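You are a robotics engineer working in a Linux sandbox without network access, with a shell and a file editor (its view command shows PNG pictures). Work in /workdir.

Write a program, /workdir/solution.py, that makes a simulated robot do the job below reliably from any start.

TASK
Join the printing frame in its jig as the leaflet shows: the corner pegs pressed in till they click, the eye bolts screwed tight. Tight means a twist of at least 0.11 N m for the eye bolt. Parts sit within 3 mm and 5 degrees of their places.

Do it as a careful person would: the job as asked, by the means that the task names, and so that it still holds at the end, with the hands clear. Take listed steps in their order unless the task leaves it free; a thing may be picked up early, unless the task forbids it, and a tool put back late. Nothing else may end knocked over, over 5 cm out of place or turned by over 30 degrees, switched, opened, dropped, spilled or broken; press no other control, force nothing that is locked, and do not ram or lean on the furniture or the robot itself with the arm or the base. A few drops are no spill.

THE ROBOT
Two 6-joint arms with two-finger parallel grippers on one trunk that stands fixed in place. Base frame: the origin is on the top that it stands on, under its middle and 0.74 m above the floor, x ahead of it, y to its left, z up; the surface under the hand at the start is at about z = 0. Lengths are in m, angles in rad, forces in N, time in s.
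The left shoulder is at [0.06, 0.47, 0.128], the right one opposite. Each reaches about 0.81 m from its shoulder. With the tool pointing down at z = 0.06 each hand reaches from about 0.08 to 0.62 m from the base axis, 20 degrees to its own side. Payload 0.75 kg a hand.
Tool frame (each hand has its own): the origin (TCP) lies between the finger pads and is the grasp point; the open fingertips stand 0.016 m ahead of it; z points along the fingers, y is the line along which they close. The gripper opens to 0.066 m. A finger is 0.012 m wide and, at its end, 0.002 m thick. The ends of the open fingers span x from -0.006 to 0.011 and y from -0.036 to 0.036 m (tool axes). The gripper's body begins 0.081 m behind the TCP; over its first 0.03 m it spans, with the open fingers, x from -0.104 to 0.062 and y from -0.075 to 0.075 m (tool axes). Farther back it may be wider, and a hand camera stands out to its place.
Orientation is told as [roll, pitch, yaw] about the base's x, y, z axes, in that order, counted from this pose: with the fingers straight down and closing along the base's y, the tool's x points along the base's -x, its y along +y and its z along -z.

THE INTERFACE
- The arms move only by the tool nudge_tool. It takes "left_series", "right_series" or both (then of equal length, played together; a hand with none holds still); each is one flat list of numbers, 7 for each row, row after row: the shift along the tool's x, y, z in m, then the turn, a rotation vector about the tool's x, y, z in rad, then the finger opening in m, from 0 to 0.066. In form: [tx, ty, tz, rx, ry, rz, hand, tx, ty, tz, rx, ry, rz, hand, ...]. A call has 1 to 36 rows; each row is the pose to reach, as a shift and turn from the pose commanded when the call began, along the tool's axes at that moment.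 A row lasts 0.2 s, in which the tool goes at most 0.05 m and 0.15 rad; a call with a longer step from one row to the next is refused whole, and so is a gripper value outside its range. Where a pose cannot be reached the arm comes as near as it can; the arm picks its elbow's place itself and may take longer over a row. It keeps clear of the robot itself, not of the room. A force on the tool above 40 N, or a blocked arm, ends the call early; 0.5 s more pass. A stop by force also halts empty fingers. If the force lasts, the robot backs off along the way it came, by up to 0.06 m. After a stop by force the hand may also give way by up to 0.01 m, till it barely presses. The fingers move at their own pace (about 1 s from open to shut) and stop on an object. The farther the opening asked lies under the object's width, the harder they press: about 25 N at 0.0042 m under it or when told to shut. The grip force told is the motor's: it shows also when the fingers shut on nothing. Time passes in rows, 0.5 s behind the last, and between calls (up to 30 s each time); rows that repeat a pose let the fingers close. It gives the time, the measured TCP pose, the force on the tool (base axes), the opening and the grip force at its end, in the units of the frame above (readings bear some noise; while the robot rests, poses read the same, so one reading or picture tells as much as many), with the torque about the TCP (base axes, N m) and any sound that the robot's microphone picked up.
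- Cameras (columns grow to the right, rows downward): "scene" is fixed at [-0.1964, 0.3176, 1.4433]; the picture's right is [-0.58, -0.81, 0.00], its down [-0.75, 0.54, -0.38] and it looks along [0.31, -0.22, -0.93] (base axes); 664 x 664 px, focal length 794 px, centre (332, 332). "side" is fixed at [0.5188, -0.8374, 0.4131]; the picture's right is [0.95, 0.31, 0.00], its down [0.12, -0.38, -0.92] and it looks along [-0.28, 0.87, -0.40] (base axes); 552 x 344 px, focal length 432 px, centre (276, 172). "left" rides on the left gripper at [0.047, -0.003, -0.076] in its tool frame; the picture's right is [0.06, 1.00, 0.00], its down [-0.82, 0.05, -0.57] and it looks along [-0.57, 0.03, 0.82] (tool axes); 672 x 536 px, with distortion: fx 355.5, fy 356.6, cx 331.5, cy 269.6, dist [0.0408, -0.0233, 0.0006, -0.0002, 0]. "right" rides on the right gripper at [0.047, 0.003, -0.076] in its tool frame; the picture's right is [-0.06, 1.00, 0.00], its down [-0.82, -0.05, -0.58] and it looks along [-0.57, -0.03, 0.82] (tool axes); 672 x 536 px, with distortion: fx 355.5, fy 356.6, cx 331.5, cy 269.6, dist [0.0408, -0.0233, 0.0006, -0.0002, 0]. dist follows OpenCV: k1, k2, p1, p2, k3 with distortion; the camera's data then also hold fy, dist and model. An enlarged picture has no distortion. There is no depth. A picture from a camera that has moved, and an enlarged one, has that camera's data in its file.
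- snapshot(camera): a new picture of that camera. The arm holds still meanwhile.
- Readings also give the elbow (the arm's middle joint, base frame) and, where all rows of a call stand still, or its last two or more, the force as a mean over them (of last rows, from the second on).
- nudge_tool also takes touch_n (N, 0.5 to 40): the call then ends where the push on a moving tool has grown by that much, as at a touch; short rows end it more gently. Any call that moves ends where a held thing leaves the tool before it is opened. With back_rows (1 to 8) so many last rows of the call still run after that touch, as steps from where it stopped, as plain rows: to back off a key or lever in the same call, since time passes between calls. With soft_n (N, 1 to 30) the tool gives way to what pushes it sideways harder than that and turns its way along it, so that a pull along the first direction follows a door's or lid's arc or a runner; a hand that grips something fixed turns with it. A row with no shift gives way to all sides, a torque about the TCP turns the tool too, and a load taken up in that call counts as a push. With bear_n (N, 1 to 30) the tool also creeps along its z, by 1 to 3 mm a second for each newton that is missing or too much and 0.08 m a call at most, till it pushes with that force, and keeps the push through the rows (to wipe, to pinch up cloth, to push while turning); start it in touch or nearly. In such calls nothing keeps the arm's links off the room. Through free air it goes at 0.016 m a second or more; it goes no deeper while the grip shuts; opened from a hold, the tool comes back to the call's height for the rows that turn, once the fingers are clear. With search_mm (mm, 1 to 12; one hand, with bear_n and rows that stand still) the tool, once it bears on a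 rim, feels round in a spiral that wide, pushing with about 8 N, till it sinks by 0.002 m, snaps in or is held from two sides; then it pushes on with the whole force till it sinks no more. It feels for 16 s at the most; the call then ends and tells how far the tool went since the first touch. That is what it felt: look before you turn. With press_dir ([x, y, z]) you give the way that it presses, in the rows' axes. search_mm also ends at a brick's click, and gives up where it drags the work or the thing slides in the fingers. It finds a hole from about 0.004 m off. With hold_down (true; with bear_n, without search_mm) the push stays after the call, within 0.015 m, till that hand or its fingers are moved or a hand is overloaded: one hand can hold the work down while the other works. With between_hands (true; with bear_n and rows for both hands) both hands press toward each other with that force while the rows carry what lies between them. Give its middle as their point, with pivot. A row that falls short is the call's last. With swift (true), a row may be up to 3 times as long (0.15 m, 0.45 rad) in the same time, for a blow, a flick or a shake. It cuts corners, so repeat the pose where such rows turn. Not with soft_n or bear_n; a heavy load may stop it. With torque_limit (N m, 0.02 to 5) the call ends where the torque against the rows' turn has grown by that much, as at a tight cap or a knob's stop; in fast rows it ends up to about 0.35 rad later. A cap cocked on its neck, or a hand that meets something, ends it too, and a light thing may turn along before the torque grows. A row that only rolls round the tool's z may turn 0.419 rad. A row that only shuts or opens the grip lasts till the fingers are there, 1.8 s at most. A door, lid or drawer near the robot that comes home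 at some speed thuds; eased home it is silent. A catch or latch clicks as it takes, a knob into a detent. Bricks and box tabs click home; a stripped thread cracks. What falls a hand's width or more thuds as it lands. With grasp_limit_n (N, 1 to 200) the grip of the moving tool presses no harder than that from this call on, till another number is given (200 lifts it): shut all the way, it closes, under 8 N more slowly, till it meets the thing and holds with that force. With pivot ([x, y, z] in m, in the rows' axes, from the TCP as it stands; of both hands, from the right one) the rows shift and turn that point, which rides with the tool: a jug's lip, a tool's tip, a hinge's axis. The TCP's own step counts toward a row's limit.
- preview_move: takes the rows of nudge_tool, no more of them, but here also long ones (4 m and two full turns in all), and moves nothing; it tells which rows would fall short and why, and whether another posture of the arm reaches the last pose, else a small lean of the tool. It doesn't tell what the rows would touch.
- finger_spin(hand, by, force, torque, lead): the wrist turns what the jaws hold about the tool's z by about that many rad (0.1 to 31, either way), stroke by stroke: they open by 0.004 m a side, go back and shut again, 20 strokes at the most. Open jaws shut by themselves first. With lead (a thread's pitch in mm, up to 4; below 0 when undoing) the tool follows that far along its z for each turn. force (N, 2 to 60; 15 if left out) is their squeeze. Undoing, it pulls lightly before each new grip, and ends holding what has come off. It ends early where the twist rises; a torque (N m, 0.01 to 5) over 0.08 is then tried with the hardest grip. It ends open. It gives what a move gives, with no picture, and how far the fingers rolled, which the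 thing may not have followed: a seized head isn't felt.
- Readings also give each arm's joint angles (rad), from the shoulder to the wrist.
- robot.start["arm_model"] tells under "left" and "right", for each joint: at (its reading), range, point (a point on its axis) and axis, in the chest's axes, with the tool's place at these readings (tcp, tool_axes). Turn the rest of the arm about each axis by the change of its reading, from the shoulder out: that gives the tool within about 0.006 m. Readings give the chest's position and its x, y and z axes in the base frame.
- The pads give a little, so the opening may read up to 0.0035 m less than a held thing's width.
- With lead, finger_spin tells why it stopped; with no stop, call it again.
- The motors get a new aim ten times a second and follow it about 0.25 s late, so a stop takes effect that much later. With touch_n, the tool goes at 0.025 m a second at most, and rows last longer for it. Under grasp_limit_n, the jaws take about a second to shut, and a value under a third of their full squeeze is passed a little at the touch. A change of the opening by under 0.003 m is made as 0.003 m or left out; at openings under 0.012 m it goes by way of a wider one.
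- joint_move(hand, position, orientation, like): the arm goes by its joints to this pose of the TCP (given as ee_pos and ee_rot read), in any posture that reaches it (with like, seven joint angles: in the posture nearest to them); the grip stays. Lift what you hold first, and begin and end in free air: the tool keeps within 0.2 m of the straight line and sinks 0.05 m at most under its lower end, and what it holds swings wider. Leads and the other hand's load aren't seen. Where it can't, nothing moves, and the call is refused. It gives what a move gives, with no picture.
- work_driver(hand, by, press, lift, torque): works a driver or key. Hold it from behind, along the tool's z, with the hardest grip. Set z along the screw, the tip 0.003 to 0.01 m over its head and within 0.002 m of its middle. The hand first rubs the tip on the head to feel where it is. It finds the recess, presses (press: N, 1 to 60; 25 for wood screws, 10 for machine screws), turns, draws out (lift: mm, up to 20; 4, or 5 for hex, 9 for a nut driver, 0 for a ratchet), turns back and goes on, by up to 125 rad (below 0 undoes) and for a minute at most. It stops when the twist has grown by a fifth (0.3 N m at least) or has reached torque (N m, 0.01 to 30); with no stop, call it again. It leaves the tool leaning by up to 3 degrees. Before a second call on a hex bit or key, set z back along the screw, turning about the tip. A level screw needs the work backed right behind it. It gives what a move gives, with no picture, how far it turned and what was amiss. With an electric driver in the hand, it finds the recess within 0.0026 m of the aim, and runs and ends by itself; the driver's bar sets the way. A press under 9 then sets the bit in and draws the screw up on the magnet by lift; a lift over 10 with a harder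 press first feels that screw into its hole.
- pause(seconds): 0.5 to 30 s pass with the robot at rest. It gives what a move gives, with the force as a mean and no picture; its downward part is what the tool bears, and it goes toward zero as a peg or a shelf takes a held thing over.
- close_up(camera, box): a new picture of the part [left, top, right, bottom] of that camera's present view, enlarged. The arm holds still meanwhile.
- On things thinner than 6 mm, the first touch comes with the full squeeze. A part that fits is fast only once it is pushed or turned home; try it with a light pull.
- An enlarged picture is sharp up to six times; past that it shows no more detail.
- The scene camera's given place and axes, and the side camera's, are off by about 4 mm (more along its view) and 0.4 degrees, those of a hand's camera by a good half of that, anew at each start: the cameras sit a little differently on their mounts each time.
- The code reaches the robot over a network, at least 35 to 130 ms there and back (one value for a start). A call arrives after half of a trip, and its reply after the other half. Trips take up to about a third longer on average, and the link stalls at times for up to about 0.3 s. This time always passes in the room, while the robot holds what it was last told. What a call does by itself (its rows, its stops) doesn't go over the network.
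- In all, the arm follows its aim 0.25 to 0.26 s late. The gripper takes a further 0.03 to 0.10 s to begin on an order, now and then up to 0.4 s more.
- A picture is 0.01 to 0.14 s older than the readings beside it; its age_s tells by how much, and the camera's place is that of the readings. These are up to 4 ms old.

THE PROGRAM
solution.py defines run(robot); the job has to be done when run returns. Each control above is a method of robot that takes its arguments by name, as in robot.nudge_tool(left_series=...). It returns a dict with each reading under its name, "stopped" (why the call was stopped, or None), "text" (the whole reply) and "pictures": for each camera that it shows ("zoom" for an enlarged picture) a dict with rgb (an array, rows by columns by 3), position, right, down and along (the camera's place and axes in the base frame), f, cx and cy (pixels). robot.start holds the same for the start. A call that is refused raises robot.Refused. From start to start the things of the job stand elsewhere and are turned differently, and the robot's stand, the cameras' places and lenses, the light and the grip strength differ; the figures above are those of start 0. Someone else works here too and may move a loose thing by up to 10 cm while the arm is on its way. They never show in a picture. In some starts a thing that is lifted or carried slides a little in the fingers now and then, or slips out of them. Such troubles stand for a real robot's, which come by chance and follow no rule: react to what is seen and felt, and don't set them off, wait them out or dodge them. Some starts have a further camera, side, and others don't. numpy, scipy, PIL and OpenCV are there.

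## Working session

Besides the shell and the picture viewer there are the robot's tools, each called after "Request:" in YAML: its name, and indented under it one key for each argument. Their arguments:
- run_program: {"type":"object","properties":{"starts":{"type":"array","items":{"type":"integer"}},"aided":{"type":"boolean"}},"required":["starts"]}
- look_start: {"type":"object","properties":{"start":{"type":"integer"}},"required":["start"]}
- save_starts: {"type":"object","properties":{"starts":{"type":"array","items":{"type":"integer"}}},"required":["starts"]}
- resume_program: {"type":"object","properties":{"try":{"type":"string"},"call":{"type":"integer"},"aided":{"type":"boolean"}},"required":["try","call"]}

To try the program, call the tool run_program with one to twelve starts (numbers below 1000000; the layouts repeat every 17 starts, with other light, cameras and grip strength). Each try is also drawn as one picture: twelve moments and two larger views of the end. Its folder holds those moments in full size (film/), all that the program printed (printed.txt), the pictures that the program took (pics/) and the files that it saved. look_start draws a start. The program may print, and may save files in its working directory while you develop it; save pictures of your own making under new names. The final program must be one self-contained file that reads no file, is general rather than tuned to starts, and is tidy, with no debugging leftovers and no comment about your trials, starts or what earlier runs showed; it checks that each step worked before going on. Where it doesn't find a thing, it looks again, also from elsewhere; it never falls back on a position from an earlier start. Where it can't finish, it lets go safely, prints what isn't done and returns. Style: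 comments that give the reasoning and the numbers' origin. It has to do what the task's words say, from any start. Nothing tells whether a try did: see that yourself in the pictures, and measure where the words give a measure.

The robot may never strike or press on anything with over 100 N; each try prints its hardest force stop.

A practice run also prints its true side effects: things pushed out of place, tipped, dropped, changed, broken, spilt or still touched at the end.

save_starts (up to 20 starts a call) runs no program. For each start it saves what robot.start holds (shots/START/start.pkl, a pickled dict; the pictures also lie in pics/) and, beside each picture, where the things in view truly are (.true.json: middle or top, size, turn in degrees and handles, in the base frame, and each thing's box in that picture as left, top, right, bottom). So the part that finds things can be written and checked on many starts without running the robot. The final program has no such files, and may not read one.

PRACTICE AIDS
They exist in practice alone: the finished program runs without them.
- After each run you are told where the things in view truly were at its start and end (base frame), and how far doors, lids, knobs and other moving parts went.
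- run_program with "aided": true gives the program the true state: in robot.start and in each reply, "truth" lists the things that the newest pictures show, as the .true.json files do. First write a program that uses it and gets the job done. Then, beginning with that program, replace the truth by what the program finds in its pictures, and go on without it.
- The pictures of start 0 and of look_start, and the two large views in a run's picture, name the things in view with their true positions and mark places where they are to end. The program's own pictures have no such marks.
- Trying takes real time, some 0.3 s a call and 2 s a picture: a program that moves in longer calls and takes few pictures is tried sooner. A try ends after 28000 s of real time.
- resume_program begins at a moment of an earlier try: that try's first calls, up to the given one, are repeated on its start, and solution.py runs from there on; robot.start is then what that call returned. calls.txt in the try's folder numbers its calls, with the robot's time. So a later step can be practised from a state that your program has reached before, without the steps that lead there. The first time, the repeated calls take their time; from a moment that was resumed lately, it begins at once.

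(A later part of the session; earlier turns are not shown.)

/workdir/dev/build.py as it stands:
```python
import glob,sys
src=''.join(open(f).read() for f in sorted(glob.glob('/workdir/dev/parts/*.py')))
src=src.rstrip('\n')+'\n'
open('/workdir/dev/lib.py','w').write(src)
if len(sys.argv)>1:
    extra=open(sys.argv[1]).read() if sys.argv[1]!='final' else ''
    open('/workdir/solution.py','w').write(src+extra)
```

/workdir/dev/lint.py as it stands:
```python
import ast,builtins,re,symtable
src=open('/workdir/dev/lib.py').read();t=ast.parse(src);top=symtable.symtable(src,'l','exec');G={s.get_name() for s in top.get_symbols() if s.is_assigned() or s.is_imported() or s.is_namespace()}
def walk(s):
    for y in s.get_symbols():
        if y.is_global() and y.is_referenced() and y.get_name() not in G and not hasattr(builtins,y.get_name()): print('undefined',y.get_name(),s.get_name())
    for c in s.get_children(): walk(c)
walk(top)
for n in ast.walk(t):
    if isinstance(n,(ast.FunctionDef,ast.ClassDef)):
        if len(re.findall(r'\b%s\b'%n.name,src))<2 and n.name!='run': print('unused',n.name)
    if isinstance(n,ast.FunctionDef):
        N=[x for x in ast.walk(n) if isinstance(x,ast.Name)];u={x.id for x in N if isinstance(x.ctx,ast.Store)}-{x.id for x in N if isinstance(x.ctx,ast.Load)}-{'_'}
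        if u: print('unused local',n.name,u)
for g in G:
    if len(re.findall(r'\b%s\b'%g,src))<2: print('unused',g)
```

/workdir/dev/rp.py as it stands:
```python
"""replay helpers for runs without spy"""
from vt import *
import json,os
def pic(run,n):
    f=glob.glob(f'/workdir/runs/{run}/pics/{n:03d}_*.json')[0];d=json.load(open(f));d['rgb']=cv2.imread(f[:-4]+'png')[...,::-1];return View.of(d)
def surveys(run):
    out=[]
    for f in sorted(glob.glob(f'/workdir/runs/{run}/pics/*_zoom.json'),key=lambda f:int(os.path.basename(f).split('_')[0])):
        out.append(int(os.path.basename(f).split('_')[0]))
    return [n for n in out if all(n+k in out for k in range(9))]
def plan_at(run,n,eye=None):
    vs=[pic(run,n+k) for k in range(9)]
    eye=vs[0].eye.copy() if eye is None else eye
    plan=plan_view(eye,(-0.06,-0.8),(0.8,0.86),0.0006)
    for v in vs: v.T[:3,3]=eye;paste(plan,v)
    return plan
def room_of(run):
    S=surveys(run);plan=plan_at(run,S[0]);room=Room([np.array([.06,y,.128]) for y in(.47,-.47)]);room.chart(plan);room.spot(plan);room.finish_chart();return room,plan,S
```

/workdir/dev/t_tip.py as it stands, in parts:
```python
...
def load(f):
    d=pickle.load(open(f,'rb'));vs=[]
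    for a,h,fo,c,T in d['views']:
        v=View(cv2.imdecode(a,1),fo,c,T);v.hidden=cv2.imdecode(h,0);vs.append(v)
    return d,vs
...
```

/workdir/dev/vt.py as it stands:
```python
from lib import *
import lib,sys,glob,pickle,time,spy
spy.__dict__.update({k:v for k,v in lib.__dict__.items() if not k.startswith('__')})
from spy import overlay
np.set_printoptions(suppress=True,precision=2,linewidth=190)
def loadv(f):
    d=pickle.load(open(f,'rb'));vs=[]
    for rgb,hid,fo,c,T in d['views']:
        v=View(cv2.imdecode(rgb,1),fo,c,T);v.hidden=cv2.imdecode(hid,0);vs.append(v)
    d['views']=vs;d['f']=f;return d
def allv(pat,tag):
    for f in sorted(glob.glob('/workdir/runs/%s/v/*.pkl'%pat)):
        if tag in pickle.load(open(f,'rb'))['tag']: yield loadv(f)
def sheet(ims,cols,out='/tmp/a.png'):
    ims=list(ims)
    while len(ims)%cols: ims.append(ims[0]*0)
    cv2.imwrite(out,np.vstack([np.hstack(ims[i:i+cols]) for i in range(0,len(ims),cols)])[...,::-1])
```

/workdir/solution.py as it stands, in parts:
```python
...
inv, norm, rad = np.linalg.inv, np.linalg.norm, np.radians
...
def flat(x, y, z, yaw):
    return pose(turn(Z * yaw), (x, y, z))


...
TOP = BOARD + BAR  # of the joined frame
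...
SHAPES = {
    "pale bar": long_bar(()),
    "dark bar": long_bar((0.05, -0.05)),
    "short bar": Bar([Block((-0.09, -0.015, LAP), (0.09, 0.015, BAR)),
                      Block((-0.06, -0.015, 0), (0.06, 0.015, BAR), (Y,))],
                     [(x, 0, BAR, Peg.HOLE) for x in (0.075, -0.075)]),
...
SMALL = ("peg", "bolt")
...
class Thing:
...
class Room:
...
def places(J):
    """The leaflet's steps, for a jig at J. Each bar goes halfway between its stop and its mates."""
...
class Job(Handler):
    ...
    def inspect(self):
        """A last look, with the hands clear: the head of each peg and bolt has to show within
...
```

```bash
cd /workdir/dev; cat parts/k_handle.py
```

```text
# ---------------------------------------------------------------- handling a thing

class Handler(Lookout):
    def dismiss(self, thing, why):
        """Give up a find; it will count for less if it is made again."""
        self.room.things.remove(thing)
        self.room.refuted.append(thing)
        raise Setback(f"a {thing.kind} {why}")

    def visit(self, thing, distance):
        arm = self.hover(thing.middle, distance) or self.dismiss(thing, "seems to be out of reach")
        self.examine(arm, thing)

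    def examine(self, arm, thing):
        """Look at a thing that rests, and correct its pose. Earlier pictures of it count as well
        if they agree, on a pose in which it touches something."""
        shape, room = thing.shape, self.room

        def free(T):
            """The gap to what is nearest; a false fit often lies inside another thing."""
            return room.clearance(moved_balls(T, shape.balls), [thing, *room.fixed])

        views = [view for view in self.views(arm, thing) if shape.in_sight(thing.T, view) > 0.2]
        T, merit, _ = shape.refit(thing.T, views) if views else (None, 0, 0)
        if merit < shape.LEAST or merit < shape.LEAST + 0.4 and free(T) < -0.006:
            self.dismiss(thing, "isn't where it was")
        if thing.views and norm(carry(T, shape.middle) - thing.middle) < 0.02:
            joint, worth, _ = shape.refit(T, views + thing.views)
            if worth > 0.8 * min(merit, thing.merit) and abs(free(joint)) < 0.0035:
                T, merit, views = joint, worth, views + thing.views
        thing.T, thing.merit, thing.views = T, merit, views[:2] + views[2:][-1:]
        if thing.kind in SMALL and not thing.askew:
            # Its distance from the camera is the least sure; on level ground that is known.
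            head, under = carry(T, Z * shape.HEAD), room.relief(thing.points)
            lack, ray = under.max() + shape.HEAD_HEIGHT - head[2], views[0].eye - head
            if np.ptp(under) == 0 and abs(lack) < 0.005:
                thing.T = shift(ray * lack / ray[2]) @ T

    def drag(self, thing):
        """Draw a thing into the open under the shut fingers, pressing with a few newtons."""
        choice = Planner(self.room, self.arms, thing).drag()
        if choice is None:
            raise Setback(f"there is no way to move a {thing.kind}")
        arm, H, way = choice
        self.room.tried.append(shift(way) @ H)
        self.use(arm)
        arm.opening = 0.0
        arm.travel(above(H))
        arm.look()
        arm.settle(above(H, 0.015), 0.001)
        H = above(H, -0.003)
        short = arm.lower(H, firm=7)
        self.room.things.remove(thing)
        for share in np.linspace(0.15, 1, 7):
            arm.step(shift(way * share) @ above(H, short), False, 4 * (short > 0.001))
            if norm(arm.read("force")) > 15:
                break
        raise Setback(f"a {thing.kind} had to be drawn into the open")

    def take(self, thing, plan):
        """Pick the thing up by the hold that plan() chooses, and lift it."""
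        if thing.askew or thing.merit < 0.85:
            self.visit(thing, 0.07)
        for _ in range(4):
            hold, before = plan(), thing.T
            if hold is None:
                self.visit(thing, 0.06)
                hold, before = plan() or self.drag(thing), thing.T
            arm = hold.arm
            self.use(arm)
            arm.opening = hold.opening
            arm.travel(above(thing.T @ hold.grasp))
            self.examine(arm, thing)
            if thing.kind == "peg":  # its roll means nothing, so the grasp keeps the old one
                thing.T = pose(swing(before[:3, 2], thing.T[:3, 2]) @ before[:3, :3],
                               thing.T[:3, 3])
            change = gap(before @ hold.grasp, thing.T @ hold.grasp)
            if (np.abs(change) < np.repeat([0.003, 0.15], 3)).all():
                break
        else:
            raise Setback(f"a {thing.kind} won't lie still")
        H = thing.T @ hold.grasp
        if thing.kind in SMALL:  # keep the planned tilt, which has room
            H[:3, :3] = turn(Z * gap(before, thing.T)[5]) @ (before @ hold.grasp)[:3, :3]
        self.room.tried.append(H)
        thing.views, way = [], way_out(H)
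        arm.step(shift(way * 0.025) @ H)
        arm.settle(shift(way * 0.019) @ H, 0.001)
        if arm.lower(shift(way * 0.003) @ H, 0.006, way=way) > 0.004:
            raise Setback(f"something is in the way beside a {thing.kind}")
        arm.settle(H)
        if arm.borne:  # the fingertips stand on the ground: ease off, so that they can slide
            arm.rise(0.0003)
        width = arm.grip(0)
        # Fingers aimed at a shank may meet the head or the collar instead, which does as well.
        if not hold.width - 0.0035 < width < max(hold.width + 0.0035, 0.018):
            arm.grip(hold.opening)
            raise Setback(f"the fingers missed a {thing.kind}")
        arm.hold(thing, inv(arm.hand) @ thing.T)
        arm.in_hand[1, 3] -= (arm.in_hand @ hold.grasp)[1, 3]  # the fingers centre it
        self.room.things.remove(thing)
        arm.rise(0.012)
        arm.step(above(H))
        return hold

    def check_hold(self, arm, *guesses):
        """See how the held thing sits now: it may have slid down or tipped between the fingers,
        or be at one of the guessed poses. Gives the views."""
        thing, shape = arm.held, arm.held.shape
        thing.T = arm.hand @ arm.in_hand
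        views = self.views(arm, thing)
        H, fits = arm.hand, []
        axes, lever = H[:3, :3].T, thing.middle - H[:3, 3]
        basis = np.block([[axes, 0 * axes], [np.cross(axes, lever), axes]]).T * shape.GRIPPED
        tips = np.array([0, 0.07, -0.07, 0.15, -0.15, 0.25, -0.25]) * (1 + (thing.kind in SMALL))
        for tip, drop in itertools.product(tips, (0, 0.004, 0.008)):
            start = above(H, -drop) @ pose(turn(Y * tip)) @ arm.in_hand
            fits.append(shape.fit_held(start, views, basis))
            if fits[0][1] > (0.95 if thing.kind == "peg" else 1.4):
                break
        fits += [shape.fit_held(T, views, basis) for T in guesses]
        for _ in range(2):
            fits = [shape.fit_held(T, views, basis) for T in shape.likenesses(best_of(fits)[0])]
        thing.T, thing.merit, _ = best_of(fits)
        arm.in_hand = inv(H) @ thing.T
        return views

    def bring(self, hold, goals):
        """Carry the held thing over its goal, the right way up even if it has tipped in the hand;
        another of the goals may then suit better. Gives the hold as it ends, and the views."""
        arm, planner = hold.arm, Planner(self.room, self.arms, hold.arm.held)
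        for _ in range(3):
            if hold is None or tilt_of(hold.goal @ inv(arm.in_hand)) > STEEPEST + 0.08:
                break
            arm.travel(above(hold.goal @ inv(arm.in_hand)))
            views = self.check_hold(arm)
            hold = hold._replace(grasp=inv(arm.in_hand))
            true = between(arm.held.T[:3, 2], hold.goal[:3, 2]) < 0.08
            if true and arm.ease(hold.goal @ hold.grasp) > -0.05:
                return hold, views
            hold = next(planner.leaves(goals, [hold]), None)
        raise Setback(f"a {arm.held.kind} has tipped in the fingers")

    def insert(self, arm, goal):
        """Lower a held peg or bolt into its hole; gives whether it went in far enough to stand.

        A peg that is caught on the rim feels round for the hole, and again for the lower bar's,
        which draws the two into line. A bolt would only tip in the fingers, so it is set lightly.
        A hand that sinks and yet strays by over 6 mm shows that the peg has tipped, too.
        """
        H, depth, peg = goal @ inv(arm.in_hand), arm.held.shape.ENTRY, arm.held.kind == "peg"
        arm.step(above(H, depth + 0.007))
        arm.settle(above(H, depth + 0.003), 0.0006)
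        short, strayed = arm.lower(H, firm=12 if peg else 8), False
        for _ in range(4):
            if peg and short > 0.0015 and not strayed:
                arm.feel(6, 4)
                short, strayed = gap(H, arm.hand)[2], norm(gap(H, arm.hand)[:2]) > 0.0062
        if short < depth - 0.004 and not strayed:
            return True
        # It may have slid down in the fingers instead; a bolt that has bitten mustn't be pulled.
        self.check_hold(arm, goal)
        miss = norm(gap(goal, arm.held.T)[:5] * (1, 1, 1, 0.03, 0.03))
        if arm.held.merit > 0.8 and miss < 0.0035:
            return True
        arm.rise(depth - short + 0.008)
        return False

    def seat_bar(self, arm, goal):
        """Lower a bar between the jig's stops, which leave it a millimetre all round.

        Where one end catches, the bar tips in the fingers; it is then eased toward its low end,
        which pushes a long bar there out to its stop, and the caught end is tried to either side.
        Pressed down, it comes level by itself. Now and then it is lifted and set 3.5 mm over, so
        that the other end goes in first: it may be that end's long bar that lies too far in.
        """
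        R, place = (goal @ inv(arm.in_hand))[:3, :3], goal
        shifts = [(1.2, 0), (2, 0.8), (2, -0.8), (3.5, 0), (2, 0), (2.8, 1.6), (2, -1.6), (3.5, 0),
                  (2.5, 0), (2, 2.4), (2, -2.4), (0, 0)]  # mm along it and aside, after each try

        def hand_at(T):
            return pose(T[:3, :3] @ goal[:3, :3].T @ R, (T @ inv(arm.in_hand))[:3, 3])

        arm.step(above(hand_at(goal), STOP - BOARD + 0.008))
        arm.settle(above(hand_at(goal), STOP - BOARD + 0.003), 0.0006)
        for along, aside in np.divide(shifts, 1000):
            left = arm.lower(above(hand_at(place), -0.001))
            self.check_hold(arm, goal)
            slope = arm.held.T[2, 0]
            if arm.held.T[2, 3] - goal[2, 3] < 0.003 and abs(slope) < 0.025:
                return
            high = np.sign(slope) * (abs(slope) > 0.025)  # which end is up
            if along > 0.003:
                high, left = high or 1, left + LAP
                arm.rise(LAP + 0.003)
            place = goal @ flat(-along * high, aside / (1 + abs(high)), 0, high * aside / 0.18)
            arm.step(above(hand_at(place), left + 0.003), free=False)
        raise Setback(f"a {arm.held.kind} won't go into the jig")

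    def let_go(self, arm, opening):
        thing, arm.held = arm.held, None
        thing.T = arm.hand @ arm.in_hand
        self.room.things.append(thing)
        arm.grip(max(opening, arm.width + 0.006))
        H = arm.hand
        for height in (0.008, 0.02, HOVER):
            arm.step(shift(way_out(H) * height) @ H, free=False)

    def lay_down(self, hold, check=True):
        """A bar is aimed 5 mm too low, so that it stands on the bench when the fingers open:
        one that is leant over would otherwise roll back off the lower finger."""
        arm, thing = hold.arm, hold.arm.held
        H, bar = hold.goal @ hold.grasp, thing.kind not in SMALL
        self.room.shunned.append(hold.goal[:3, 3])  # until all has gone well there
        arm.travel(above(H))
        arm.step(above(H, 0.02))
        arm.lower(above(H, -0.005 * bar), firm=10)
        self.let_go(arm, hold.release)
        thing.T = hold.goal
        if check and bar and thing.askew:  # the leaning hand has a poor view of it
            thing.T = self.room.tipped(thing.shape, thing.T)
            self.visit(thing, 0.07)
        elif check:
            self.examine(arm, thing)
        self.room.shunned.pop()

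    def fetch(self, thing, goals):
        """Take the thing by a hold that serves at one of the goals, after stopovers if need be."""
        planner = Planner(self.room, self.arms, thing)
        for _ in range(4):
            hold = self.take(thing, lambda: planner.direct(goals) or planner.by_stopover(goals))
            if any(hold.goal is goal for goal in goals):
                return hold
            self.lay_down(hold)
        raise Setback(f"a {thing.kind} can't be brought to its place")

    def put_aside(self, arm):
        """Get the hand up and clear; what it still holds is laid down, as level as can be."""
        thing, arm.held = arm.held, None
        arm.rise(0)
        if thing and arm.grip(0) < 0.0015:
            thing = None
        if not thing and arm.width > arm.opening + 0.002:  # it has shut on something else
            arm.grip(arm.width + 0.008)
        for _ in range(6):
            if (arm.hand[2, 3] < 0.08 or arm.borne) and arm.ease(above(arm.hand, 0.015)) > -0.07:
                arm.rise(0.015)
        if thing:
            arm.hold(thing, arm.in_hand)
            self.check_hold(arm)
            along = 2 if thing.kind in SMALL else 0
            hands = [upright((0, 0, 0), 0, tilt) for tilt in np.linspace(-0.6, 0.5, 23)]
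            T = min((H @ arm.in_hand for H in hands), key=lambda T: abs(T[2, along]))
            T = thing.shape.grounded(turn(-Z * heading(T[:3, along])) @ T[:3, :3])
            lowest = min(0, (T @ inv(arm.in_hand))[2, 3] - 0.005)
            hold = Hold(0, arm, inv(arm.in_hand), arm.width + 0.002, 0, None, 0)
            hold = Planner(self.room, self.arms, thing).stopover([hold], above(T, -lowest))
            if hold is None:
                raise Setback(f"there is no room to lay a {thing.kind} down")
            self.lay_down(hold, check=False)

    def recover(self):
        lost = [arm.hand[:3, 3] for arm in self.arms if arm.held]
        for arm in sorted(self.arms, key=lambda arm: arm.hand[2, 3]):
            self.put_aside(arm)
        self.recount(lost)

    def retire(self):
        """End with the hands empty, open and clear of everything."""
        for arm in sorted(self.arms, key=lambda arm: arm.hand[2, 3]):
            try:
                self.put_aside(arm)
                arm.fold()
            except Setback as setback:
                print(f"Setback: {setback}.")
```

```bash
cd /workdir/dev; ./py build.py final; ./py lint.py; cp -r parts ../data/parts_v14; cp ../solution.py ../data/solution_v14.py; cat > t_insp4.py <<'E'
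from rp import *
D=pickle.load(open('/workdir/data/insp.pkl','rb'))
def trial(run,yaws,view=None):
    J,eye,n=D[run];job=Job.__new__(Job);room=Room([np.array([.06,y,.128]) for y in(.47,-.47)]);room.jig=Thing('jig',J);job.room=room
    job.places=list(places(J));job.use=lambda a:None
    v=view or pic(run,n);v.T[:3,3]=eye;job.scene_of=lambda t:v
    for p in job.places:
        T=p.T if p.kind not in SMALL else flat(*p.T[:2,3],TOP-SHAPES[p.kind].SHANK+.003,rad(yaws['right' in p.name]))
        p.thing=Thing(p.kind,T);p.fast=True;room.things.append(p.thing)
    job.inspect();return [p.name for p in job.places if not p.fast]
print(trial('051_start401',(-1,29)),trial('051_start403',(0,0)),trial('051_start410',(-134,44)))
run='051_start401'
for s in surveys(run): print('survey',s,trial(run,(-1,29),plan_at(run,s,D[run][1])))
E
./py t_insp4.py
```

```text
unused run
[] [] []
survey 14 ['far left peg', 'near left peg', 'far right peg', 'near right peg', 'left eye bolt', 'right eye bolt']
survey 479 ['near left peg', 'far right peg', 'near right peg', 'left eye bolt', 'right eye bolt']
survey 527 ['near left peg', 'far right peg', 'near right peg', 'left eye bolt', 'right eye bolt']
survey 640 ['near left peg', 'far right peg', 'near right peg', 'left eye bolt', 'right eye bolt']
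```

Request:
run_program:
  starts: [412,413,414,415,416,417,418,419,420,421,422,423]

```text
start 412: the program ran to its end; ended at 1819 s after 1373 calls; force stops 0; side effects: none; picture: runs/052_start412/film.png
truly, at the start (base frame, m): pale long bar middle [0.187, 0.095, 0.012], turned -172.0 degrees; dark long bar middle [0.52, 0.189, 0.012], turned -6.0 degrees; short bar middle [0.173, -0.294, 0.012], turned -142.0 degrees; short bar middle [0.449, -0.357, 0.012], turned 1.0 degrees; corner peg middle [0.392, -0.327, 0.008], turned 67.0 degrees; corner peg middle [0.218, -0.477, 0.008], turned 169.0 degrees; corner peg middle [0.27, -0.571, 0.008], turned -106.0 degrees; corner peg middle [0.311, -0.323, 0.008], turned -45.0 degrees; eye bolt middle [0.433, 0.277, 0.007], turned -131.0 degrees; eye bolt middle [0.428, 0.061, 0.011], turned 0.0 degrees; peg holder middle [0.331, -0.504, 0.015], turned -92.0 degrees; eye bolt holder middle [0.335, 0.27, 0.012], turned -90.0 degrees; frame leaflet middle [0.611, -0.183, 0.133], turned -90.0 degrees
truly, at the end (base frame, m): pale long bar middle [0.26, -0.1, 0.024], turned -90.0 degrees; dark long bar middle [0.41, -0.101, 0.024], turned -91.0 degrees; short bar middle [0.336, 0.005, 0.024], turned -90.0 degrees; short bar middle [0.334, -0.206, 0.024], turned -90.0 degrees; corner peg middle [0.411, 0.004, 0.031], turned 176.0 degrees; corner peg middle [0.408, -0.206, 0.031], turned 52.0 degrees; corner peg middle [0.259, -0.205, 0.031], turned 112.0 degrees; corner peg middle [0.26, 0.005, 0.031], turned 163.0 degrees; eye bolt middle [0.409, -0.151, 0.046], turned 44.0 degrees; eye bolt middle [0.41, -0.051, 0.046], turned 14.0 degrees; peg holder middle [0.332, -0.504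, 0.015], turned -92.0 degrees; eye bolt holder middle [0.335, 0.27, 0.012], turned -90.0 degrees; frame leaflet middle [0.611, -0.183, 0.133], turned -90.0 degrees; lid middle [0.67, -0.71, 0.081], turned -80.0 degrees
Setback: a bolt has slipped from the fingers.
Setback: a peg had to be drawn into the open.
Setback: a peg had to be drawn into the open.
Setback: a peg had to be drawn into the open.
The frame is joined.

start 413: the program ran to its end; ended at 1884 s after 1256 calls; force stops 0; side effects: none; picture: runs/052_start413/film.png
truly, at the start (base frame, m): pale long bar middle [0.362, 0.29, 0.012], turned -2.0 degrees; dark long bar middle [0.371, 0.389, 0.012], turned -11.0 degrees; short bar middle [0.474, 0.036, 0.012], turned -176.0 degrees; short bar middle [0.158, -0.332, 0.012], turned -103.0 degrees; corner peg middle [0.204, 0.054, 0.008], turned -77.0 degrees; corner peg middle [0.352, -0.133, 0.008], turned 67.0 degrees; corner peg middle [0.128, -0.197, 0.008], turned 12.0 degrees; corner peg middle [0.376, -0.337, 0.008], turned 33.0 degrees; eye bolt middle [0.397, 0.053, 0.019], turned 118.0 degrees; eye bolt middle [0.209, 0.174, 0.009], turned 172.0 degrees; peg holder middle [0.217, -0.219, 0.015], turned -82.0 degrees; eye bolt holder middle [0.335, 0.47, 0.012], turned -90.0 degrees; frame leaflet middle [0.634, 0.058, 0.133], turned -95.0 degrees
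truly, at the end (base frame, m): pale long bar middle [0.26, 0.101, 0.024], turned 90.0 degrees; dark long bar middle [0.41, 0.1, 0.024], turned 90.0 degrees; short bar middle [0.336, 0.205, 0.024], turned -90.0 degrees; short bar middle [0.334, -0.004, 0.024], turned 90.0 degrees; corner peg middle [0.411, 0.205, 0.031], turned 81.0 degrees; corner peg middle [0.26, 0.206, 0.031], turned -99.0 degrees; corner peg middle [0.259, -0.004, 0.031], turned -175.0 degrees; corner peg middle [0.409, -0.005, 0.031], turned 170.0 degrees; eye bolt middle [0.41, 0.05, 0.046], turned -3.0 degrees; eye bolt middle [0.41, 0.15, 0.046], turned 43.0 degrees; eye bolt holder middle [0.335, 0.47, 0.012], turned -90.0 degrees; peg holder middle [0.217, -0.219, 0.015], turned -82.0 degrees; lid middle [0.67, -0.51, 0.081], turned -80.0 degrees; empty brown ink tub middle [0.67, -0.51, 0.041], turned -80.0 degrees
Setback: a peg has slipped from the fingers.
Setback: a peg has tipped in the fingers.
The frame is joined.

start 414: the program ran to its end; ended at 1327 s after 986 calls; force stops 0; side effects: none; picture: runs/052_start414/film.png
truly, at the start (base frame, m): pale long bar middle [0.303, 0.221, 0.012], turned -1.0 degrees; dark long bar middle [0.262, 0.278, 0.012], turned -2.0 degrees; short bar middle [0.178, -0.192, 0.012], turned -101.0 degrees; short bar middle [0.467, -0.266, 0.012], turned -119.0 degrees; corner peg middle [0.289, -0.43, 0.008], turned -157.0 degrees; corner peg middle [0.321, -0.171, 0.008], turned 123.0 degrees; corner peg middle [0.187, -0.267, 0.008], turned 12.0 degrees; corner peg middle [0.406, -0.165, 0.008], turned -20.0 degrees; eye bolt middle [0.446, 0.389, 0.007], turned -99.0 degrees; eye bolt middle [0.359, 0.427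, 0.007], turned 46.0 degrees; frame leaflet middle [0.576, 0.114, 0.133], turned -90.0 degrees; peg holder middle [0.335, -0.37, 0.015], turned -90.0 degrees; eye bolt holder middle [0.335, 0.37, 0.012], turned -90.0 degrees
truly, at the end (base frame, m): pale long bar middle [0.26, 0.0, 0.024], turned 90.0 degrees; dark long bar middle [0.409, -0.001, 0.024], turned 90.0 degrees; short bar middle [0.335, 0.105, 0.024], turned -90.0 degrees; short bar middle [0.334, -0.105, 0.024], turned -90.0 degrees; corner peg middle [0.259, -0.105, 0.031], turned 144.0 degrees; corner peg middle [0.26, 0.105, 0.031], turned -145.0 degrees; corner peg middle [0.409, -0.106, 0.031], turned -173.0 degrees; corner peg middle [0.41, 0.104, 0.031], turned -83.0 degrees; eye bolt middle [0.41, 0.049, 0.046], turned -179.0 degrees; eye bolt middle [0.409, -0.051, 0.046], turned 29.0 degrees; peg holder middle [0.335, -0.37, 0.015], turned -90.0 degrees; eye bolt holder middle [0.335, 0.37, 0.012], turned -90.0 degrees; lid middle [0.67, -0.61, 0.081], turned -80.0 degrees; empty brown ink tub middle [0.67, -0.61, 0.041], turned -80.0 degrees; frame leaflet middle [0.576, 0.114, 0.133], turned -90.0 degrees
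Setback: a pale bar isn't where it was.
The frame is joined.

start 415: the program ran to its end; ended at 1429 s after 1025 calls; force stops 0; side effects: none; picture: runs/052_start415/film.png
truly, at the start (base frame, m): pale long bar middle [0.225, 0.202, 0.012], turned 171.0 degrees; dark long bar middle [0.226, 0.29, 0.012], turned 170.0 degrees; short bar middle [0.134, -0.146, 0.012], turned 82.0 degrees; short bar middle [0.232, -0.254, 0.012], turned -65.0 degrees; corner peg middle [0.481, -0.197, 0.008], turned -38.0 degrees; corner peg middle [0.396, -0.324, 0.008], turned -56.0 degrees; corner peg middle [0.355, -0.452, 0.008], turned 134.0 degrees; corner peg middle [0.444, -0.312, 0.008], turned -167.0 degrees; eye bolt middle [0.411, 0.03, 0.019], turned 16.0 degrees; eye bolt middle [0.44, 0.434, 0.007], turned -57.0 degrees; frame leaflet middle [0.585, 0.102, 0.133], turned -84.0 degrees; peg holder middle [0.335, -0.37, 0.015], turned -90.0 degrees; eye bolt holder middle [0.335, 0.37, 0.012], turned -90.0 degrees
truly, at the end (base frame, m): pale long bar middle [0.259, 0.0, 0.024], turned 90.0 degrees; dark long bar middle [0.409, -0.001, 0.024], turned 89.0 degrees; short bar middle [0.335, 0.105, 0.024], turned -90.0 degrees; short bar middle [0.334, -0.105, 0.024], turned -90.0 degrees; corner peg middle [0.41, 0.104, 0.031], turned -82.0 degrees; corner peg middle [0.26, 0.105, 0.031], turned -51.0 degrees; corner peg middle [0.259, -0.105, 0.031], turned 135.0 degrees; corner peg middle [0.408, -0.106, 0.031], turned 136.0 degrees; eye bolt middle [0.41, 0.049, 0.046], turned -3.0 degrees; eye bolt middle [0.409, -0.051, 0.046], turned 15.0 degrees; peg holder middle [0.335, -0.37, 0.015], turned -90.0 degrees; eye bolt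 holder middle [0.335, 0.37, 0.012], turned -90.0 degrees; lid middle [0.67, -0.61, 0.081], turned -80.0 degrees; empty brown ink tub middle [0.67, -0.61, 0.041], turned -80.0 degrees
The frame is joined.

start 416: the program did not end by itself; ended at 50 s after 23 calls; force stops 0; side effects: none; picture: runs/052_start416/film.png
truly, at the start (base frame, m): pale long bar middle [0.319, 0.221, 0.012], turned 4.0 degrees; dark long bar middle [0.364, 0.291, 0.012], turned -1.0 degrees; short bar middle [0.127, -0.168, 0.012], turned -127.0 degrees; short bar middle [0.439, -0.258, 0.012], turned -110.0 degrees; corner peg middle [0.496, -0.138, 0.008], turned 36.0 degrees; corner peg middle [0.203, -0.346, 0.008], turned 95.0 degrees; corner peg middle [0.406, -0.381, 0.008], turned 40.0 degrees; corner peg middle [0.422, -0.466, 0.008], turned -100.0 degrees; eye bolt middle [0.334, 0.1, 0.019], turned 86.0 degrees; eye bolt middle [0.4, 0.444, 0.007], turned 32.0 degrees; frame leaflet middle [0.634, 0.058, 0.133], turned -93.0 degrees; peg holder middle [0.39, -0.346, 0.015], turned -89.0 degrees; eye bolt holder middle [0.335, 0.37, 0.012], turned -90.0 degrees
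truly, at the end (base frame, m): pale long bar middle [0.319, 0.221, 0.012], turned 4.0 degrees; dark long bar middle [0.364, 0.291, 0.012], turned -1.0 degrees; short bar middle [0.127, -0.168, 0.012], turned -127.0 degrees; short bar middle [0.439, -0.258, 0.012], turned -110.0 degrees; corner peg middle [0.496, -0.138, 0.008], turned 36.0 degrees; corner peg middle [0.203, -0.346, 0.008], turned 95.0 degrees; corner peg middle [0.406, -0.381, 0.008], turned 40.0 degrees; corner peg middle [0.422, -0.466, 0.008], turned -100.0 degrees; eye bolt middle [0.334, 0.1, 0.019], turned 86.0 degrees; eye bolt middle [0.4, 0.444, 0.007], turned 32.0 degrees; eye bolt holder middle [0.335, 0.37, 0.012], turned -90.0 degrees; peg holder middle [0.39, -0.346, 0.015], turned -89.0 degrees; lid middle [0.67, -0.61, 0.081], turned -80.0 degrees; empty brown ink tub middle [0.67, -0.61, 0.041], turned -80.0 degrees

start 417: the program ran to its end; ended at 1402 s after 1077 calls; force stops 0; side effects: none; picture: runs/052_start417/film.png
truly, at the start (base frame, m): pale long bar middle [0.118, 0.153, 0.012], turned -6.0 degrees; dark long bar middle [0.307, 0.26, 0.012], turned 0.0 degrees; short bar middle [0.508, -0.348, 0.012], turned 36.0 degrees; short bar middle [0.221, -0.297, 0.012], turned 169.0 degrees; corner peg middle [0.118, -0.206, 0.008], turned -72.0 degrees; corner peg middle [0.159, -0.35, 0.008], turned -136.0 degrees; corner peg middle [0.359, -0.28, 0.008], turned 0.0 degrees; corner peg middle [0.393, -0.504, 0.008], turned -31.0 degrees; eye bolt middle [0.173, 0.364, 0.007], turned -78.0 degrees; eye bolt middle [0.423, 0.048, 0.007], turned -52.0 degrees; frame leaflet middle [0.576, 0.049, 0.133], turned -94.0 degrees; peg holder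 middle [0.285, -0.42, 0.015], turned -90.0 degrees; eye bolt holder middle [0.285, 0.32, 0.012], turned -90.0 degrees
truly, at the end (base frame, m): pale long bar middle [0.21, -0.05, 0.024], turned 90.0 degrees; dark long bar middle [0.36, -0.049, 0.024], turned 90.0 degrees; short bar middle [0.285, -0.154, 0.024], turned 90.0 degrees; short bar middle [0.286, 0.056, 0.024], turned 90.0 degrees; corner peg middle [0.21, 0.055, 0.031], turned -48.0 degrees; corner peg middle [0.36, -0.154, 0.031], turned 144.0 degrees; corner peg middle [0.361, 0.056, 0.031], turned 179.0 degrees; corner peg middle [0.21, -0.155, 0.031], turned 130.0 degrees; eye bolt middle [0.36, -0.099, 0.046], turned 16.0 degrees; eye bolt middle [0.361, 0.001, 0.046], turned -2.0 degrees; peg holder middle [0.285, -0.42, 0.015], turned -90.0 degrees; eye bolt holder middle [0.285, 0.32, 0.012], turned -90.0 degrees; lid middle [0.62, -0.66, 0.081], turned -80.0 degrees; empty brown ink tub middle [0.62, -0.66, 0.041], turned -80.0 degrees
The frame is joined.

start 418: the program ran to its end; ended at 1604 s after 1190 calls; force stops 0; side effects: none; picture: runs/052_start418/film.png
truly, at the start (base frame, m): pale long bar middle [0.293, 0.232, 0.012], turned -2.0 degrees; dark long bar middle [0.157, 0.293, 0.012], turned -3.0 degrees; short bar middle [0.081, -0.258, 0.012], turned -165.0 degrees; short bar middle [0.52, -0.398, 0.012], turned 170.0 degrees; corner peg middle [0.292, -0.191, 0.008], turned -63.0 degrees; corner peg middle [0.25, -0.442, 0.008], turned 152.0 degrees; corner peg middle [0.443, -0.259, 0.008], turned -105.0 degrees; corner peg middle [0.36, -0.17, 0.008], turned -135.0 degrees; eye bolt middle [0.413, 0.161, 0.007], turned 97.0 degrees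; eye bolt middle [0.191, 0.161, 0.007], turned 96.0 degrees; peg holder middle [0.285, -0.37, 0.015], turned -90.0 degrees; frame leaflet middle [0.581, 0.035, 0.133], turned -96.0 degrees; eye bolt holder middle [0.285, 0.37, 0.012], turned -90.0 degrees; lid middle [0.62, -0.61, 0.081], turned -80.0 degrees; empty brown ink tub middle [0.62, -0.61, 0.041], turned -80.0 degrees
truly, at the end (base frame, m): pale long bar middle [0.21, 0.0, 0.024], turned -90.0 degrees; dark long bar middle [0.36, 0.001, 0.024], turned -91.0 degrees; short bar middle [0.286, 0.106, 0.024], turned -90.0 degrees; short bar middle [0.284, -0.105, 0.024], turned -90.0 degrees; corner peg middle [0.211, 0.105, 0.031], turned -32.0 degrees; corner peg middle [0.209, -0.105, 0.031], turned 141.0 degrees; corner peg middle [0.358, -0.104, 0.031], turned 116.0 degrees; corner peg middle [0.361, 0.106, 0.031], turned 53.0 degrees; eye bolt middle [0.36, 0.051, 0.046], turned 28.0 degrees; eye bolt middle [0.359, -0.049, 0.046], turned 0.0 degrees; peg holder middle [0.285, -0.37, 0.015], turned -90.0 degrees; eye bolt holder middle [0.285, 0.37, 0.012], turned -90.0 degrees; lid middle [0.62, -0.61, 0.081], turned -80.0 degrees; empty brown ink tub middle [0.62, -0.61, 0.041], turned -80.0 degrees
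Setback: a peg has slipped from the fingers.
The frame is joined.

start 419: the program ran to its end; ended at 1618 s after 1071 calls; force stops 0; side effects: none; picture: runs/052_start419/film.png
truly, at the start (base frame, m): pale long bar middle [0.376, 0.294, 0.012], turned -6.0 degrees; dark long bar middle [0.305, 0.375, 0.012], turned 0.0 degrees; short bar middle [0.149, 0.016, 0.012], turned 173.0 degrees; short bar middle [0.166, -0.276, 0.012], turned 11.0 degrees; corner peg middle [0.467, -0.227, 0.008], turned 12.0 degrees; corner peg middle [0.485, -0.292, 0.008], turned -42.0 degrees; corner peg middle [0.261, -0.101, 0.008], turned 98.0 degrees; corner peg middle [0.474, 0.033, 0.008], turned 49.0 degrees; eye bolt middle [0.325, 0.081, 0.019], turned 27.0 degrees; eye bolt middle [0.24, 0.441, 0.007], turned -134.0 degrees; peg holder middle [0.335, -0.27, 0.015], turned -90.0 degrees; frame leaflet middle [0.634, 0.077, 0.133], turned -95.0 degrees; eye bolt holder middle [0.335, 0.47, 0.012], turned -90.0 degrees
truly, at the end (base frame, m): pale long bar middle [0.26, 0.1, 0.024], turned -90.0 degrees; dark long bar middle [0.41, 0.099, 0.024], turned 89.0 degrees; short bar middle [0.336, 0.205, 0.024], turned 90.0 degrees; short bar middle [0.334, -0.005, 0.024], turned 90.0 degrees; corner peg middle [0.409, -0.006, 0.031], turned -171.0 degrees; corner peg middle [0.259, -0.005, 0.031], turned 151.0 degrees; corner peg middle [0.26, 0.205, 0.031], turned -92.0 degrees; corner peg middle [0.411, 0.204, 0.031], turned -129.0 degrees; eye bolt middle [0.41, 0.149, 0.046], turned 28.0 degrees; eye bolt middle [0.409, 0.049, 0.046], turned -135.0 degrees; eye bolt holder middle [0.335, 0.47, 0.012], turned -90.0 degrees; peg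 holder middle [0.335, -0.27, 0.015], turned -90.0 degrees; lid middle [0.67, -0.51, 0.081], turned -80.0 degrees; empty brown ink tub middle [0.67, -0.51, 0.041], turned -80.0 degrees
The frame is joined.

start 420: the program ran to its end; ended at 1702 s after 1202 calls; force stops 0; side effects: none; picture: runs/052_start420/film.png
truly, at the start (base frame, m): pale long bar middle [0.328, 0.285, 0.012], turned 167.0 degrees; dark long bar middle [0.282, 0.366, 0.012], turned -1.0 degrees; short bar middle [0.345, -0.133, 0.012], turned -92.0 degrees; short bar middle [0.356, -0.232, 0.012], turned 82.0 degrees; corner peg middle [0.132, -0.239, 0.008], turned 160.0 degrees; corner peg middle [0.373, -0.36, 0.008], turned 134.0 degrees; corner peg middle [0.201, -0.274, 0.008], turned -161.0 degrees; corner peg middle [0.439, -0.035, 0.008], turned 81.0 degrees; eye bolt middle [0.232, 0.148, 0.019], turned 128.0 degrees; eye bolt middle [0.337, 0.51, 0.007], turned -167.0 degrees; peg holder middle [0.285, -0.32, 0.015], turned -90.0 degrees; frame leaflet middle [0.581, 0.029, 0.133], turned -91.0 degrees; lid middle [0.62, -0.56, 0.081], turned -80.0 degrees
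truly, at the end (base frame, m): pale long bar middle [0.21, 0.05, 0.024], turned 90.0 degrees; dark long bar middle [0.36, 0.05, 0.024], turned 89.0 degrees; short bar middle [0.286, 0.155, 0.024], turned -90.0 degrees; short bar middle [0.284, -0.055, 0.024], turned -90.0 degrees; corner peg middle [0.211, 0.155, 0.031], turned -51.0 degrees; corner peg middle [0.209, -0.055, 0.031], turned 141.0 degrees; corner peg middle [0.359, -0.055, 0.031], turned -179.0 degrees; corner peg middle [0.361, 0.155, 0.031], turned -118.0 degrees; eye bolt middle [0.36, 0.1, 0.046], turned -45.0 degrees; eye bolt middle [0.359, 0.0, 0.046], turned 17.0 degrees; eye bolt holder middle [0.273, 0.465, 0.012], turned -76.0 degrees; peg holder middle [0.285, -0.32, 0.015], turned -90.0 degrees; lid middle [0.62, -0.56, 0.081], turned -80.0 degrees; empty brown ink tub middle [0.62, -0.56, 0.041], turned -80.0 degrees
Setback: the fingers missed a bolt.
Setback: a short bar won't go into the jig.
The frame is joined.

start 421: the program ran to its end; ended at 1492 s after 1050 calls; force stops 0; side effects: none; picture: runs/052_start421/film.png
truly, at the start (base frame, m): pale long bar middle [0.184, 0.238, 0.012], turned -2.0 degrees; dark long bar middle [0.328, 0.33, 0.012], turned -6.0 degrees; short bar middle [0.385, -0.416, 0.012], turned 97.0 degrees; short bar middle [0.484, -0.225, 0.012], turned -92.0 degrees; corner peg middle [0.227, -0.243, 0.008], turned -31.0 degrees; corner peg middle [0.156, -0.327, 0.008], turned -94.0 degrees; corner peg middle [0.271, -0.267, 0.008], turned 18.0 degrees; corner peg middle [0.279, -0.196, 0.008], turned -91.0 degrees; eye bolt middle [0.38, 0.211, 0.007], turned -75.0 degrees; eye bolt middle [0.229, 0.152, 0.019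], turned -111.0 degrees; frame leaflet middle [0.559, 0.04, 0.133], turned -92.0 degrees; peg holder middle [0.285, -0.32, 0.015], turned -90.0 degrees; lid middle [0.62, -0.56, 0.081], turned -80.0 degrees; eye bolt holder middle [0.285, 0.42, 0.012], turned -90.0 degrees; empty brown ink tub middle [0.62, -0.56, 0.041], turned -80.0 degrees
truly, at the end (base frame, m): pale long bar middle [0.21, 0.05, 0.024], turned 90.0 degrees; dark long bar middle [0.36, 0.049, 0.024], turned 89.0 degrees; short bar middle [0.284, -0.055, 0.024], turned 90.0 degrees; short bar middle [0.285, 0.155, 0.024], turned -90.0 degrees; corner peg middle [0.21, 0.155, 0.031], turned -145.0 degrees; corner peg middle [0.209, -0.055, 0.031], turned 124.0 degrees; corner peg middle [0.359, -0.056, 0.031], turned 148.0 degrees; corner peg middle [0.361, 0.154, 0.031], turned -99.0 degrees; eye bolt middle [0.36, 0.099, 0.046], turned 150.0 degrees; eye bolt middle [0.359, -0.001, 0.046], turned 30.0 degrees; eye bolt holder middle [0.285, 0.42, 0.012], turned -90.0 degrees; peg holder middle [0.285, -0.32, 0.015], turned -90.0 degrees; lid middle [0.62, -0.56, 0.081], turned -80.0 degrees; empty brown ink tub middle [0.62, -0.56, 0.041], turned -80.0 degrees
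The frame is joined.

start 422: the program ran to its end; ended at 1594 s after 1275 calls; force stops 0; side effects: none; picture: runs/052_start422/film.png
truly, at the start (base frame, m): pale long bar middle [0.185, 0.301, 0.012], turned -165.0 degrees; dark long bar middle [0.469, 0.374, 0.012], turned -168.0 degrees; short bar middle [0.25, -0.183, 0.012], turned 80.0 degrees; short bar middle [0.525, -0.324, 0.012], turned 5.0 degrees; corner peg middle [0.503, -0.109, 0.008], turned -56.0 degrees; corner peg middle [0.214, 0.045, 0.015], turned -168.0 degrees; corner peg middle [0.172, -0.303, 0.008], turned 110.0 degrees; corner peg middle [0.222, -0.066, 0.008], turned -37.0 degrees; eye bolt middle [0.373, 0.568, 0.007], turned -95.0 degrees; eye bolt middle [0.46, 0.476, 0.007], turned 145.0 degrees; peg holder middle [0.335, -0.27, 0.015], turned -90.0 degrees; frame leaflet middle [0.631, 0.063, 0.133], turned -91.0 degrees; eye bolt holder middle [0.335, 0.47, 0.012], turned -90.0 degrees
truly, at the end (base frame, m): pale long bar middle [0.26, 0.101, 0.024], turned 90.0 degrees; dark long bar middle [0.41, 0.101, 0.024], turned 89.0 degrees; short bar middle [0.335, 0.206, 0.024], turned -90.0 degrees; short bar middle [0.334, -0.004, 0.024], turned -90.0 degrees; corner peg middle [0.409, -0.004, 0.031], turned -37.0 degrees; corner peg middle [0.411, 0.206, 0.031], turned 82.0 degrees; corner peg middle [0.259, -0.004, 0.031], turned 26.0 degrees; corner peg middle [0.26, 0.206, 0.031], turned -83.0 degrees; eye bolt middle [0.409, 0.051, 0.046], turned 0.0 degrees; eye bolt middle [0.41, 0.151, 0.046], turned -180.0 degrees; eye bolt holder middle [0.335, 0.47, 0.012], turned -90.0 degrees; peg holder middle [0.335, -0.27, 0.015], turned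 -90.0 degrees; lid middle [0.67, -0.51, 0.081], turned -80.0 degrees; empty brown ink tub middle [0.67, -0.51, 0.041], turned -80.0 degrees
Setback: a peg has slipped from the fingers.
Setback: a bolt has slipped from the fingers.
The frame is joined.

start 423: the program ran to its end; ended at 1810 s after 1318 calls; force stops 0; side effects: none; picture: runs/052_start423/film.png
truly, at the start (base frame, m): pale long bar middle [0.526, 0.427, 0.012], turned -121.0 degrees; dark long bar middle [0.256, 0.625, 0.012], turned -14.0 degrees; short bar middle [0.376, -0.063, 0.012], turned -34.0 degrees; short bar middle [0.168, -0.327, 0.012], turned -106.0 degrees; corner peg middle [0.156, -0.127, 0.008], turned 87.0 degrees; corner peg middle [0.29, -0.248, 0.008], turned -59.0 degrees; corner peg middle [0.12, -0.06, 0.008], turned 107.0 degrees; corner peg middle [0.329, -0.318, 0.008], turned -103.0 degrees; eye bolt middle [0.115, 0.33, 0.007], turned -118.0 degrees; eye bolt middle [0.389, 0.1, 0.019], turned -35.0 degrees; eye bolt holder middle [0.285, 0.52, 0.012], turned -90.0 degrees; peg holder middle [0.252, -0.212, 0.015], turned -78.0 degrees; frame leaflet middle [0.593, 0.068, 0.133], turned -88.0 degrees
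truly, at the end (base frame, m): pale long bar middle [0.21, 0.151, 0.024], turned 90.0 degrees; dark long bar middle [0.36, 0.15, 0.024], turned 89.0 degrees; short bar middle [0.285, 0.255, 0.024], turned 90.0 degrees; short bar middle [0.284, 0.045, 0.024], turned 90.0 degrees; corner peg middle [0.21, 0.256, 0.031], turned -85.0 degrees; corner peg middle [0.359, 0.045, 0.031], turned 165.0 degrees; corner peg middle [0.361, 0.255, 0.031], turned 123.0 degrees; corner peg middle [0.209, 0.046, 0.031], turned 171.0 degrees; eye bolt middle [0.359, 0.1, 0.046], turned -180.0 degrees; eye bolt middle [0.36, 0.2, 0.046], turned -1.0 degrees; eye bolt holder middle [0.285, 0.52, 0.012], turned -90.0 degrees; lid middle [0.62, -0.46, 0.081], turned -80.0 degrees; empty brown ink tub middle [0.62, -0.46, 0.041], turned -80.0 degrees; peg holder middle [0.252, -0.212, 0.015], turned -78.0 degrees
Setback: a peg has slipped from the fingers.
Setback: a peg isn't where it was.
Setback: a peg isn't where it was.
Setback: a bolt has slipped from the fingers.
The frame is joined.
```

```bash
cd /workdir; ls -la runs/052_start416 runs/052_start416/pics; cat runs/052_start416/printed.txt; cat runs/052_start416/calls.txt; head -30 runs/052_start415/calls.txt; free -m; nproc
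```

```text
runs/052_start416:
total 1296
drwxr-xr-x   4 agent agent    4096 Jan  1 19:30 .
drwxr-xr-x 222 agent agent   12288 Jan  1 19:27 ..
-rw-r--r--   1 agent agent     452 Jan  1  1970 calls.txt
drwxr-xr-x   2 agent agent    4096 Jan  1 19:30 film
-rw-r--r--   1 agent agent 1158401 Jan  1  1970 film.png
drwxr-xr-x   2 agent agent    4096 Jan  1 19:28 pics
-rw-r--r--   1 agent agent       0 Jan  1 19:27 printed.txt
-rw-r--r--   1 agent agent  138721 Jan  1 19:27 solution.py

runs/052_start416/pics:
total 7384
drwxr-xr-x 2 agent agent   4096 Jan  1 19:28 .
drwxr-xr-x 4 agent agent   4096 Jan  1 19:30 ..
-rw-r--r-- 1 agent agent    276 Jan  1  1970 000_left.json
-rw-r--r-- 1 agent agent 563311 Jan  1  1970 000_left.png
-rw-r--r-- 1 agent agent    280 Jan  1  1970 000_right.json
-rw-r--r-- 1 agent agent 438083 Jan  1  1970 000_right.png
-rw-r--r-- 1 agent agent    196 Jan  1  1970 000_scene.json
-rw-r--r-- 1 agent agent 712998 Jan  1  1970 000_scene.png
-rw-r--r-- 1 agent agent    199 Jan  1  1970 000_side.json
-rw-r--r-- 1 agent agent 339620 Jan  1  1970 000_side.png
-rw-r--r-- 1 agent agent    197 Jan  1  1970 015_zoom.json
-rw-r--r-- 1 agent agent 585115 Jan  1  1970 015_zoom.png
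-rw-r--r-- 1 agent agent    197 Jan  1  1970 016_zoom.json
-rw-r--r-- 1 agent agent 582304 Jan  1  1970 016_zoom.png
-rw-r--r-- 1 agent agent    198 Jan  1  1970 017_zoom.json
-rw-r--r-- 1 agent agent 581246 Jan  1  1970 017_zoom.png
-rw-r--r-- 1 agent agent    197 Jan  1  1970 018_zoom.json
-rw-r--r-- 1 agent agent 699675 Jan  1  1970 018_zoom.png
-rw-r--r-- 1 agent agent    197 Jan  1  1970 019_zoom.json
-rw-r--r-- 1 agent agent 625269 Jan  1  1970 019_zoom.png
-rw-r--r-- 1 agent agent    198 Jan  1  1970 020_zoom.json
-rw-r--r-- 1 agent agent 574280 Jan  1  1970 020_zoom.png
-rw-r--r-- 1 agent agent    198 Jan  1  1970 021_zoom.json
-rw-r--r-- 1 agent agent 585159 Jan  1  1970 021_zoom.png
-rw-r--r-- 1 agent agent    198 Jan  1  1970 022_zoom.json
-rw-r--r-- 1 agent agent 593161 Jan  1  1970 022_zoom.png
-rw-r--r-- 1 agent agent    198 Jan  1  1970 023_zoom.json
-rw-r--r-- 1 agent agent 600294 Jan  1  1970 023_zoom.png
1 0.9 s joint_move
2 1.7 s joint_move
3 4.8 s nudge_tool
4 7.8 s nudge_tool
5 10.8 s nudge_tool
6 13.7 s nudge_tool
7 19.9 s nudge_tool
8 22.2 s nudge_tool
9 28.4 s nudge_tool
10 30.7 s nudge_tool
11 30.8 s close_up
12 31.1 s close_up
13 31.3 s close_up
14 31.5 s close_up
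15 31.8 s close_up
16 32.1 s close_up
17 32.3 s close_up
18 32.5 s close_up
19 32.8 s close_up
20 35.2 s nudge_tool
21 41.4 s nudge_tool
22 43.7 s nudge_tool
23 49.9 s nudge_tool
1 0.9 s joint_move
2 1.8 s joint_move
3 5.1 s nudge_tool
4 8.2 s nudge_tool
5 10.8 s nudge_tool
6 13.5 s nudge_tool
7 19.8 s nudge_tool
8 22.1 s nudge_tool
9 28.3 s nudge_tool
10 30.6 s nudge_tool
11 30.8 s close_up
12 31.0 s close_up
13 31.4 s close_up
14 31.6 s close_up
15 31.9 s close_up
16 32.2 s close_up
17 32.5 s close_up
18 32.8 s close_up
19 33.1 s close_up
20 35.5 s nudge_tool
21 41.8 s nudge_tool
22 44.0 s nudge_tool
23 50.3 s nudge_tool
24 76.9 s nudge_tool
25 77.8 s joint_move
26 78.0 s snapshot
27 85.1 s nudge_tool
28 86.0 s joint_move
29 86.1 s snapshot
30 92.5 s nudge_tool
               total        used        free      shared  buff/cache   available
Mem:            3984         297        3719          13         181        3686
Swap:              0           0           0
2
```

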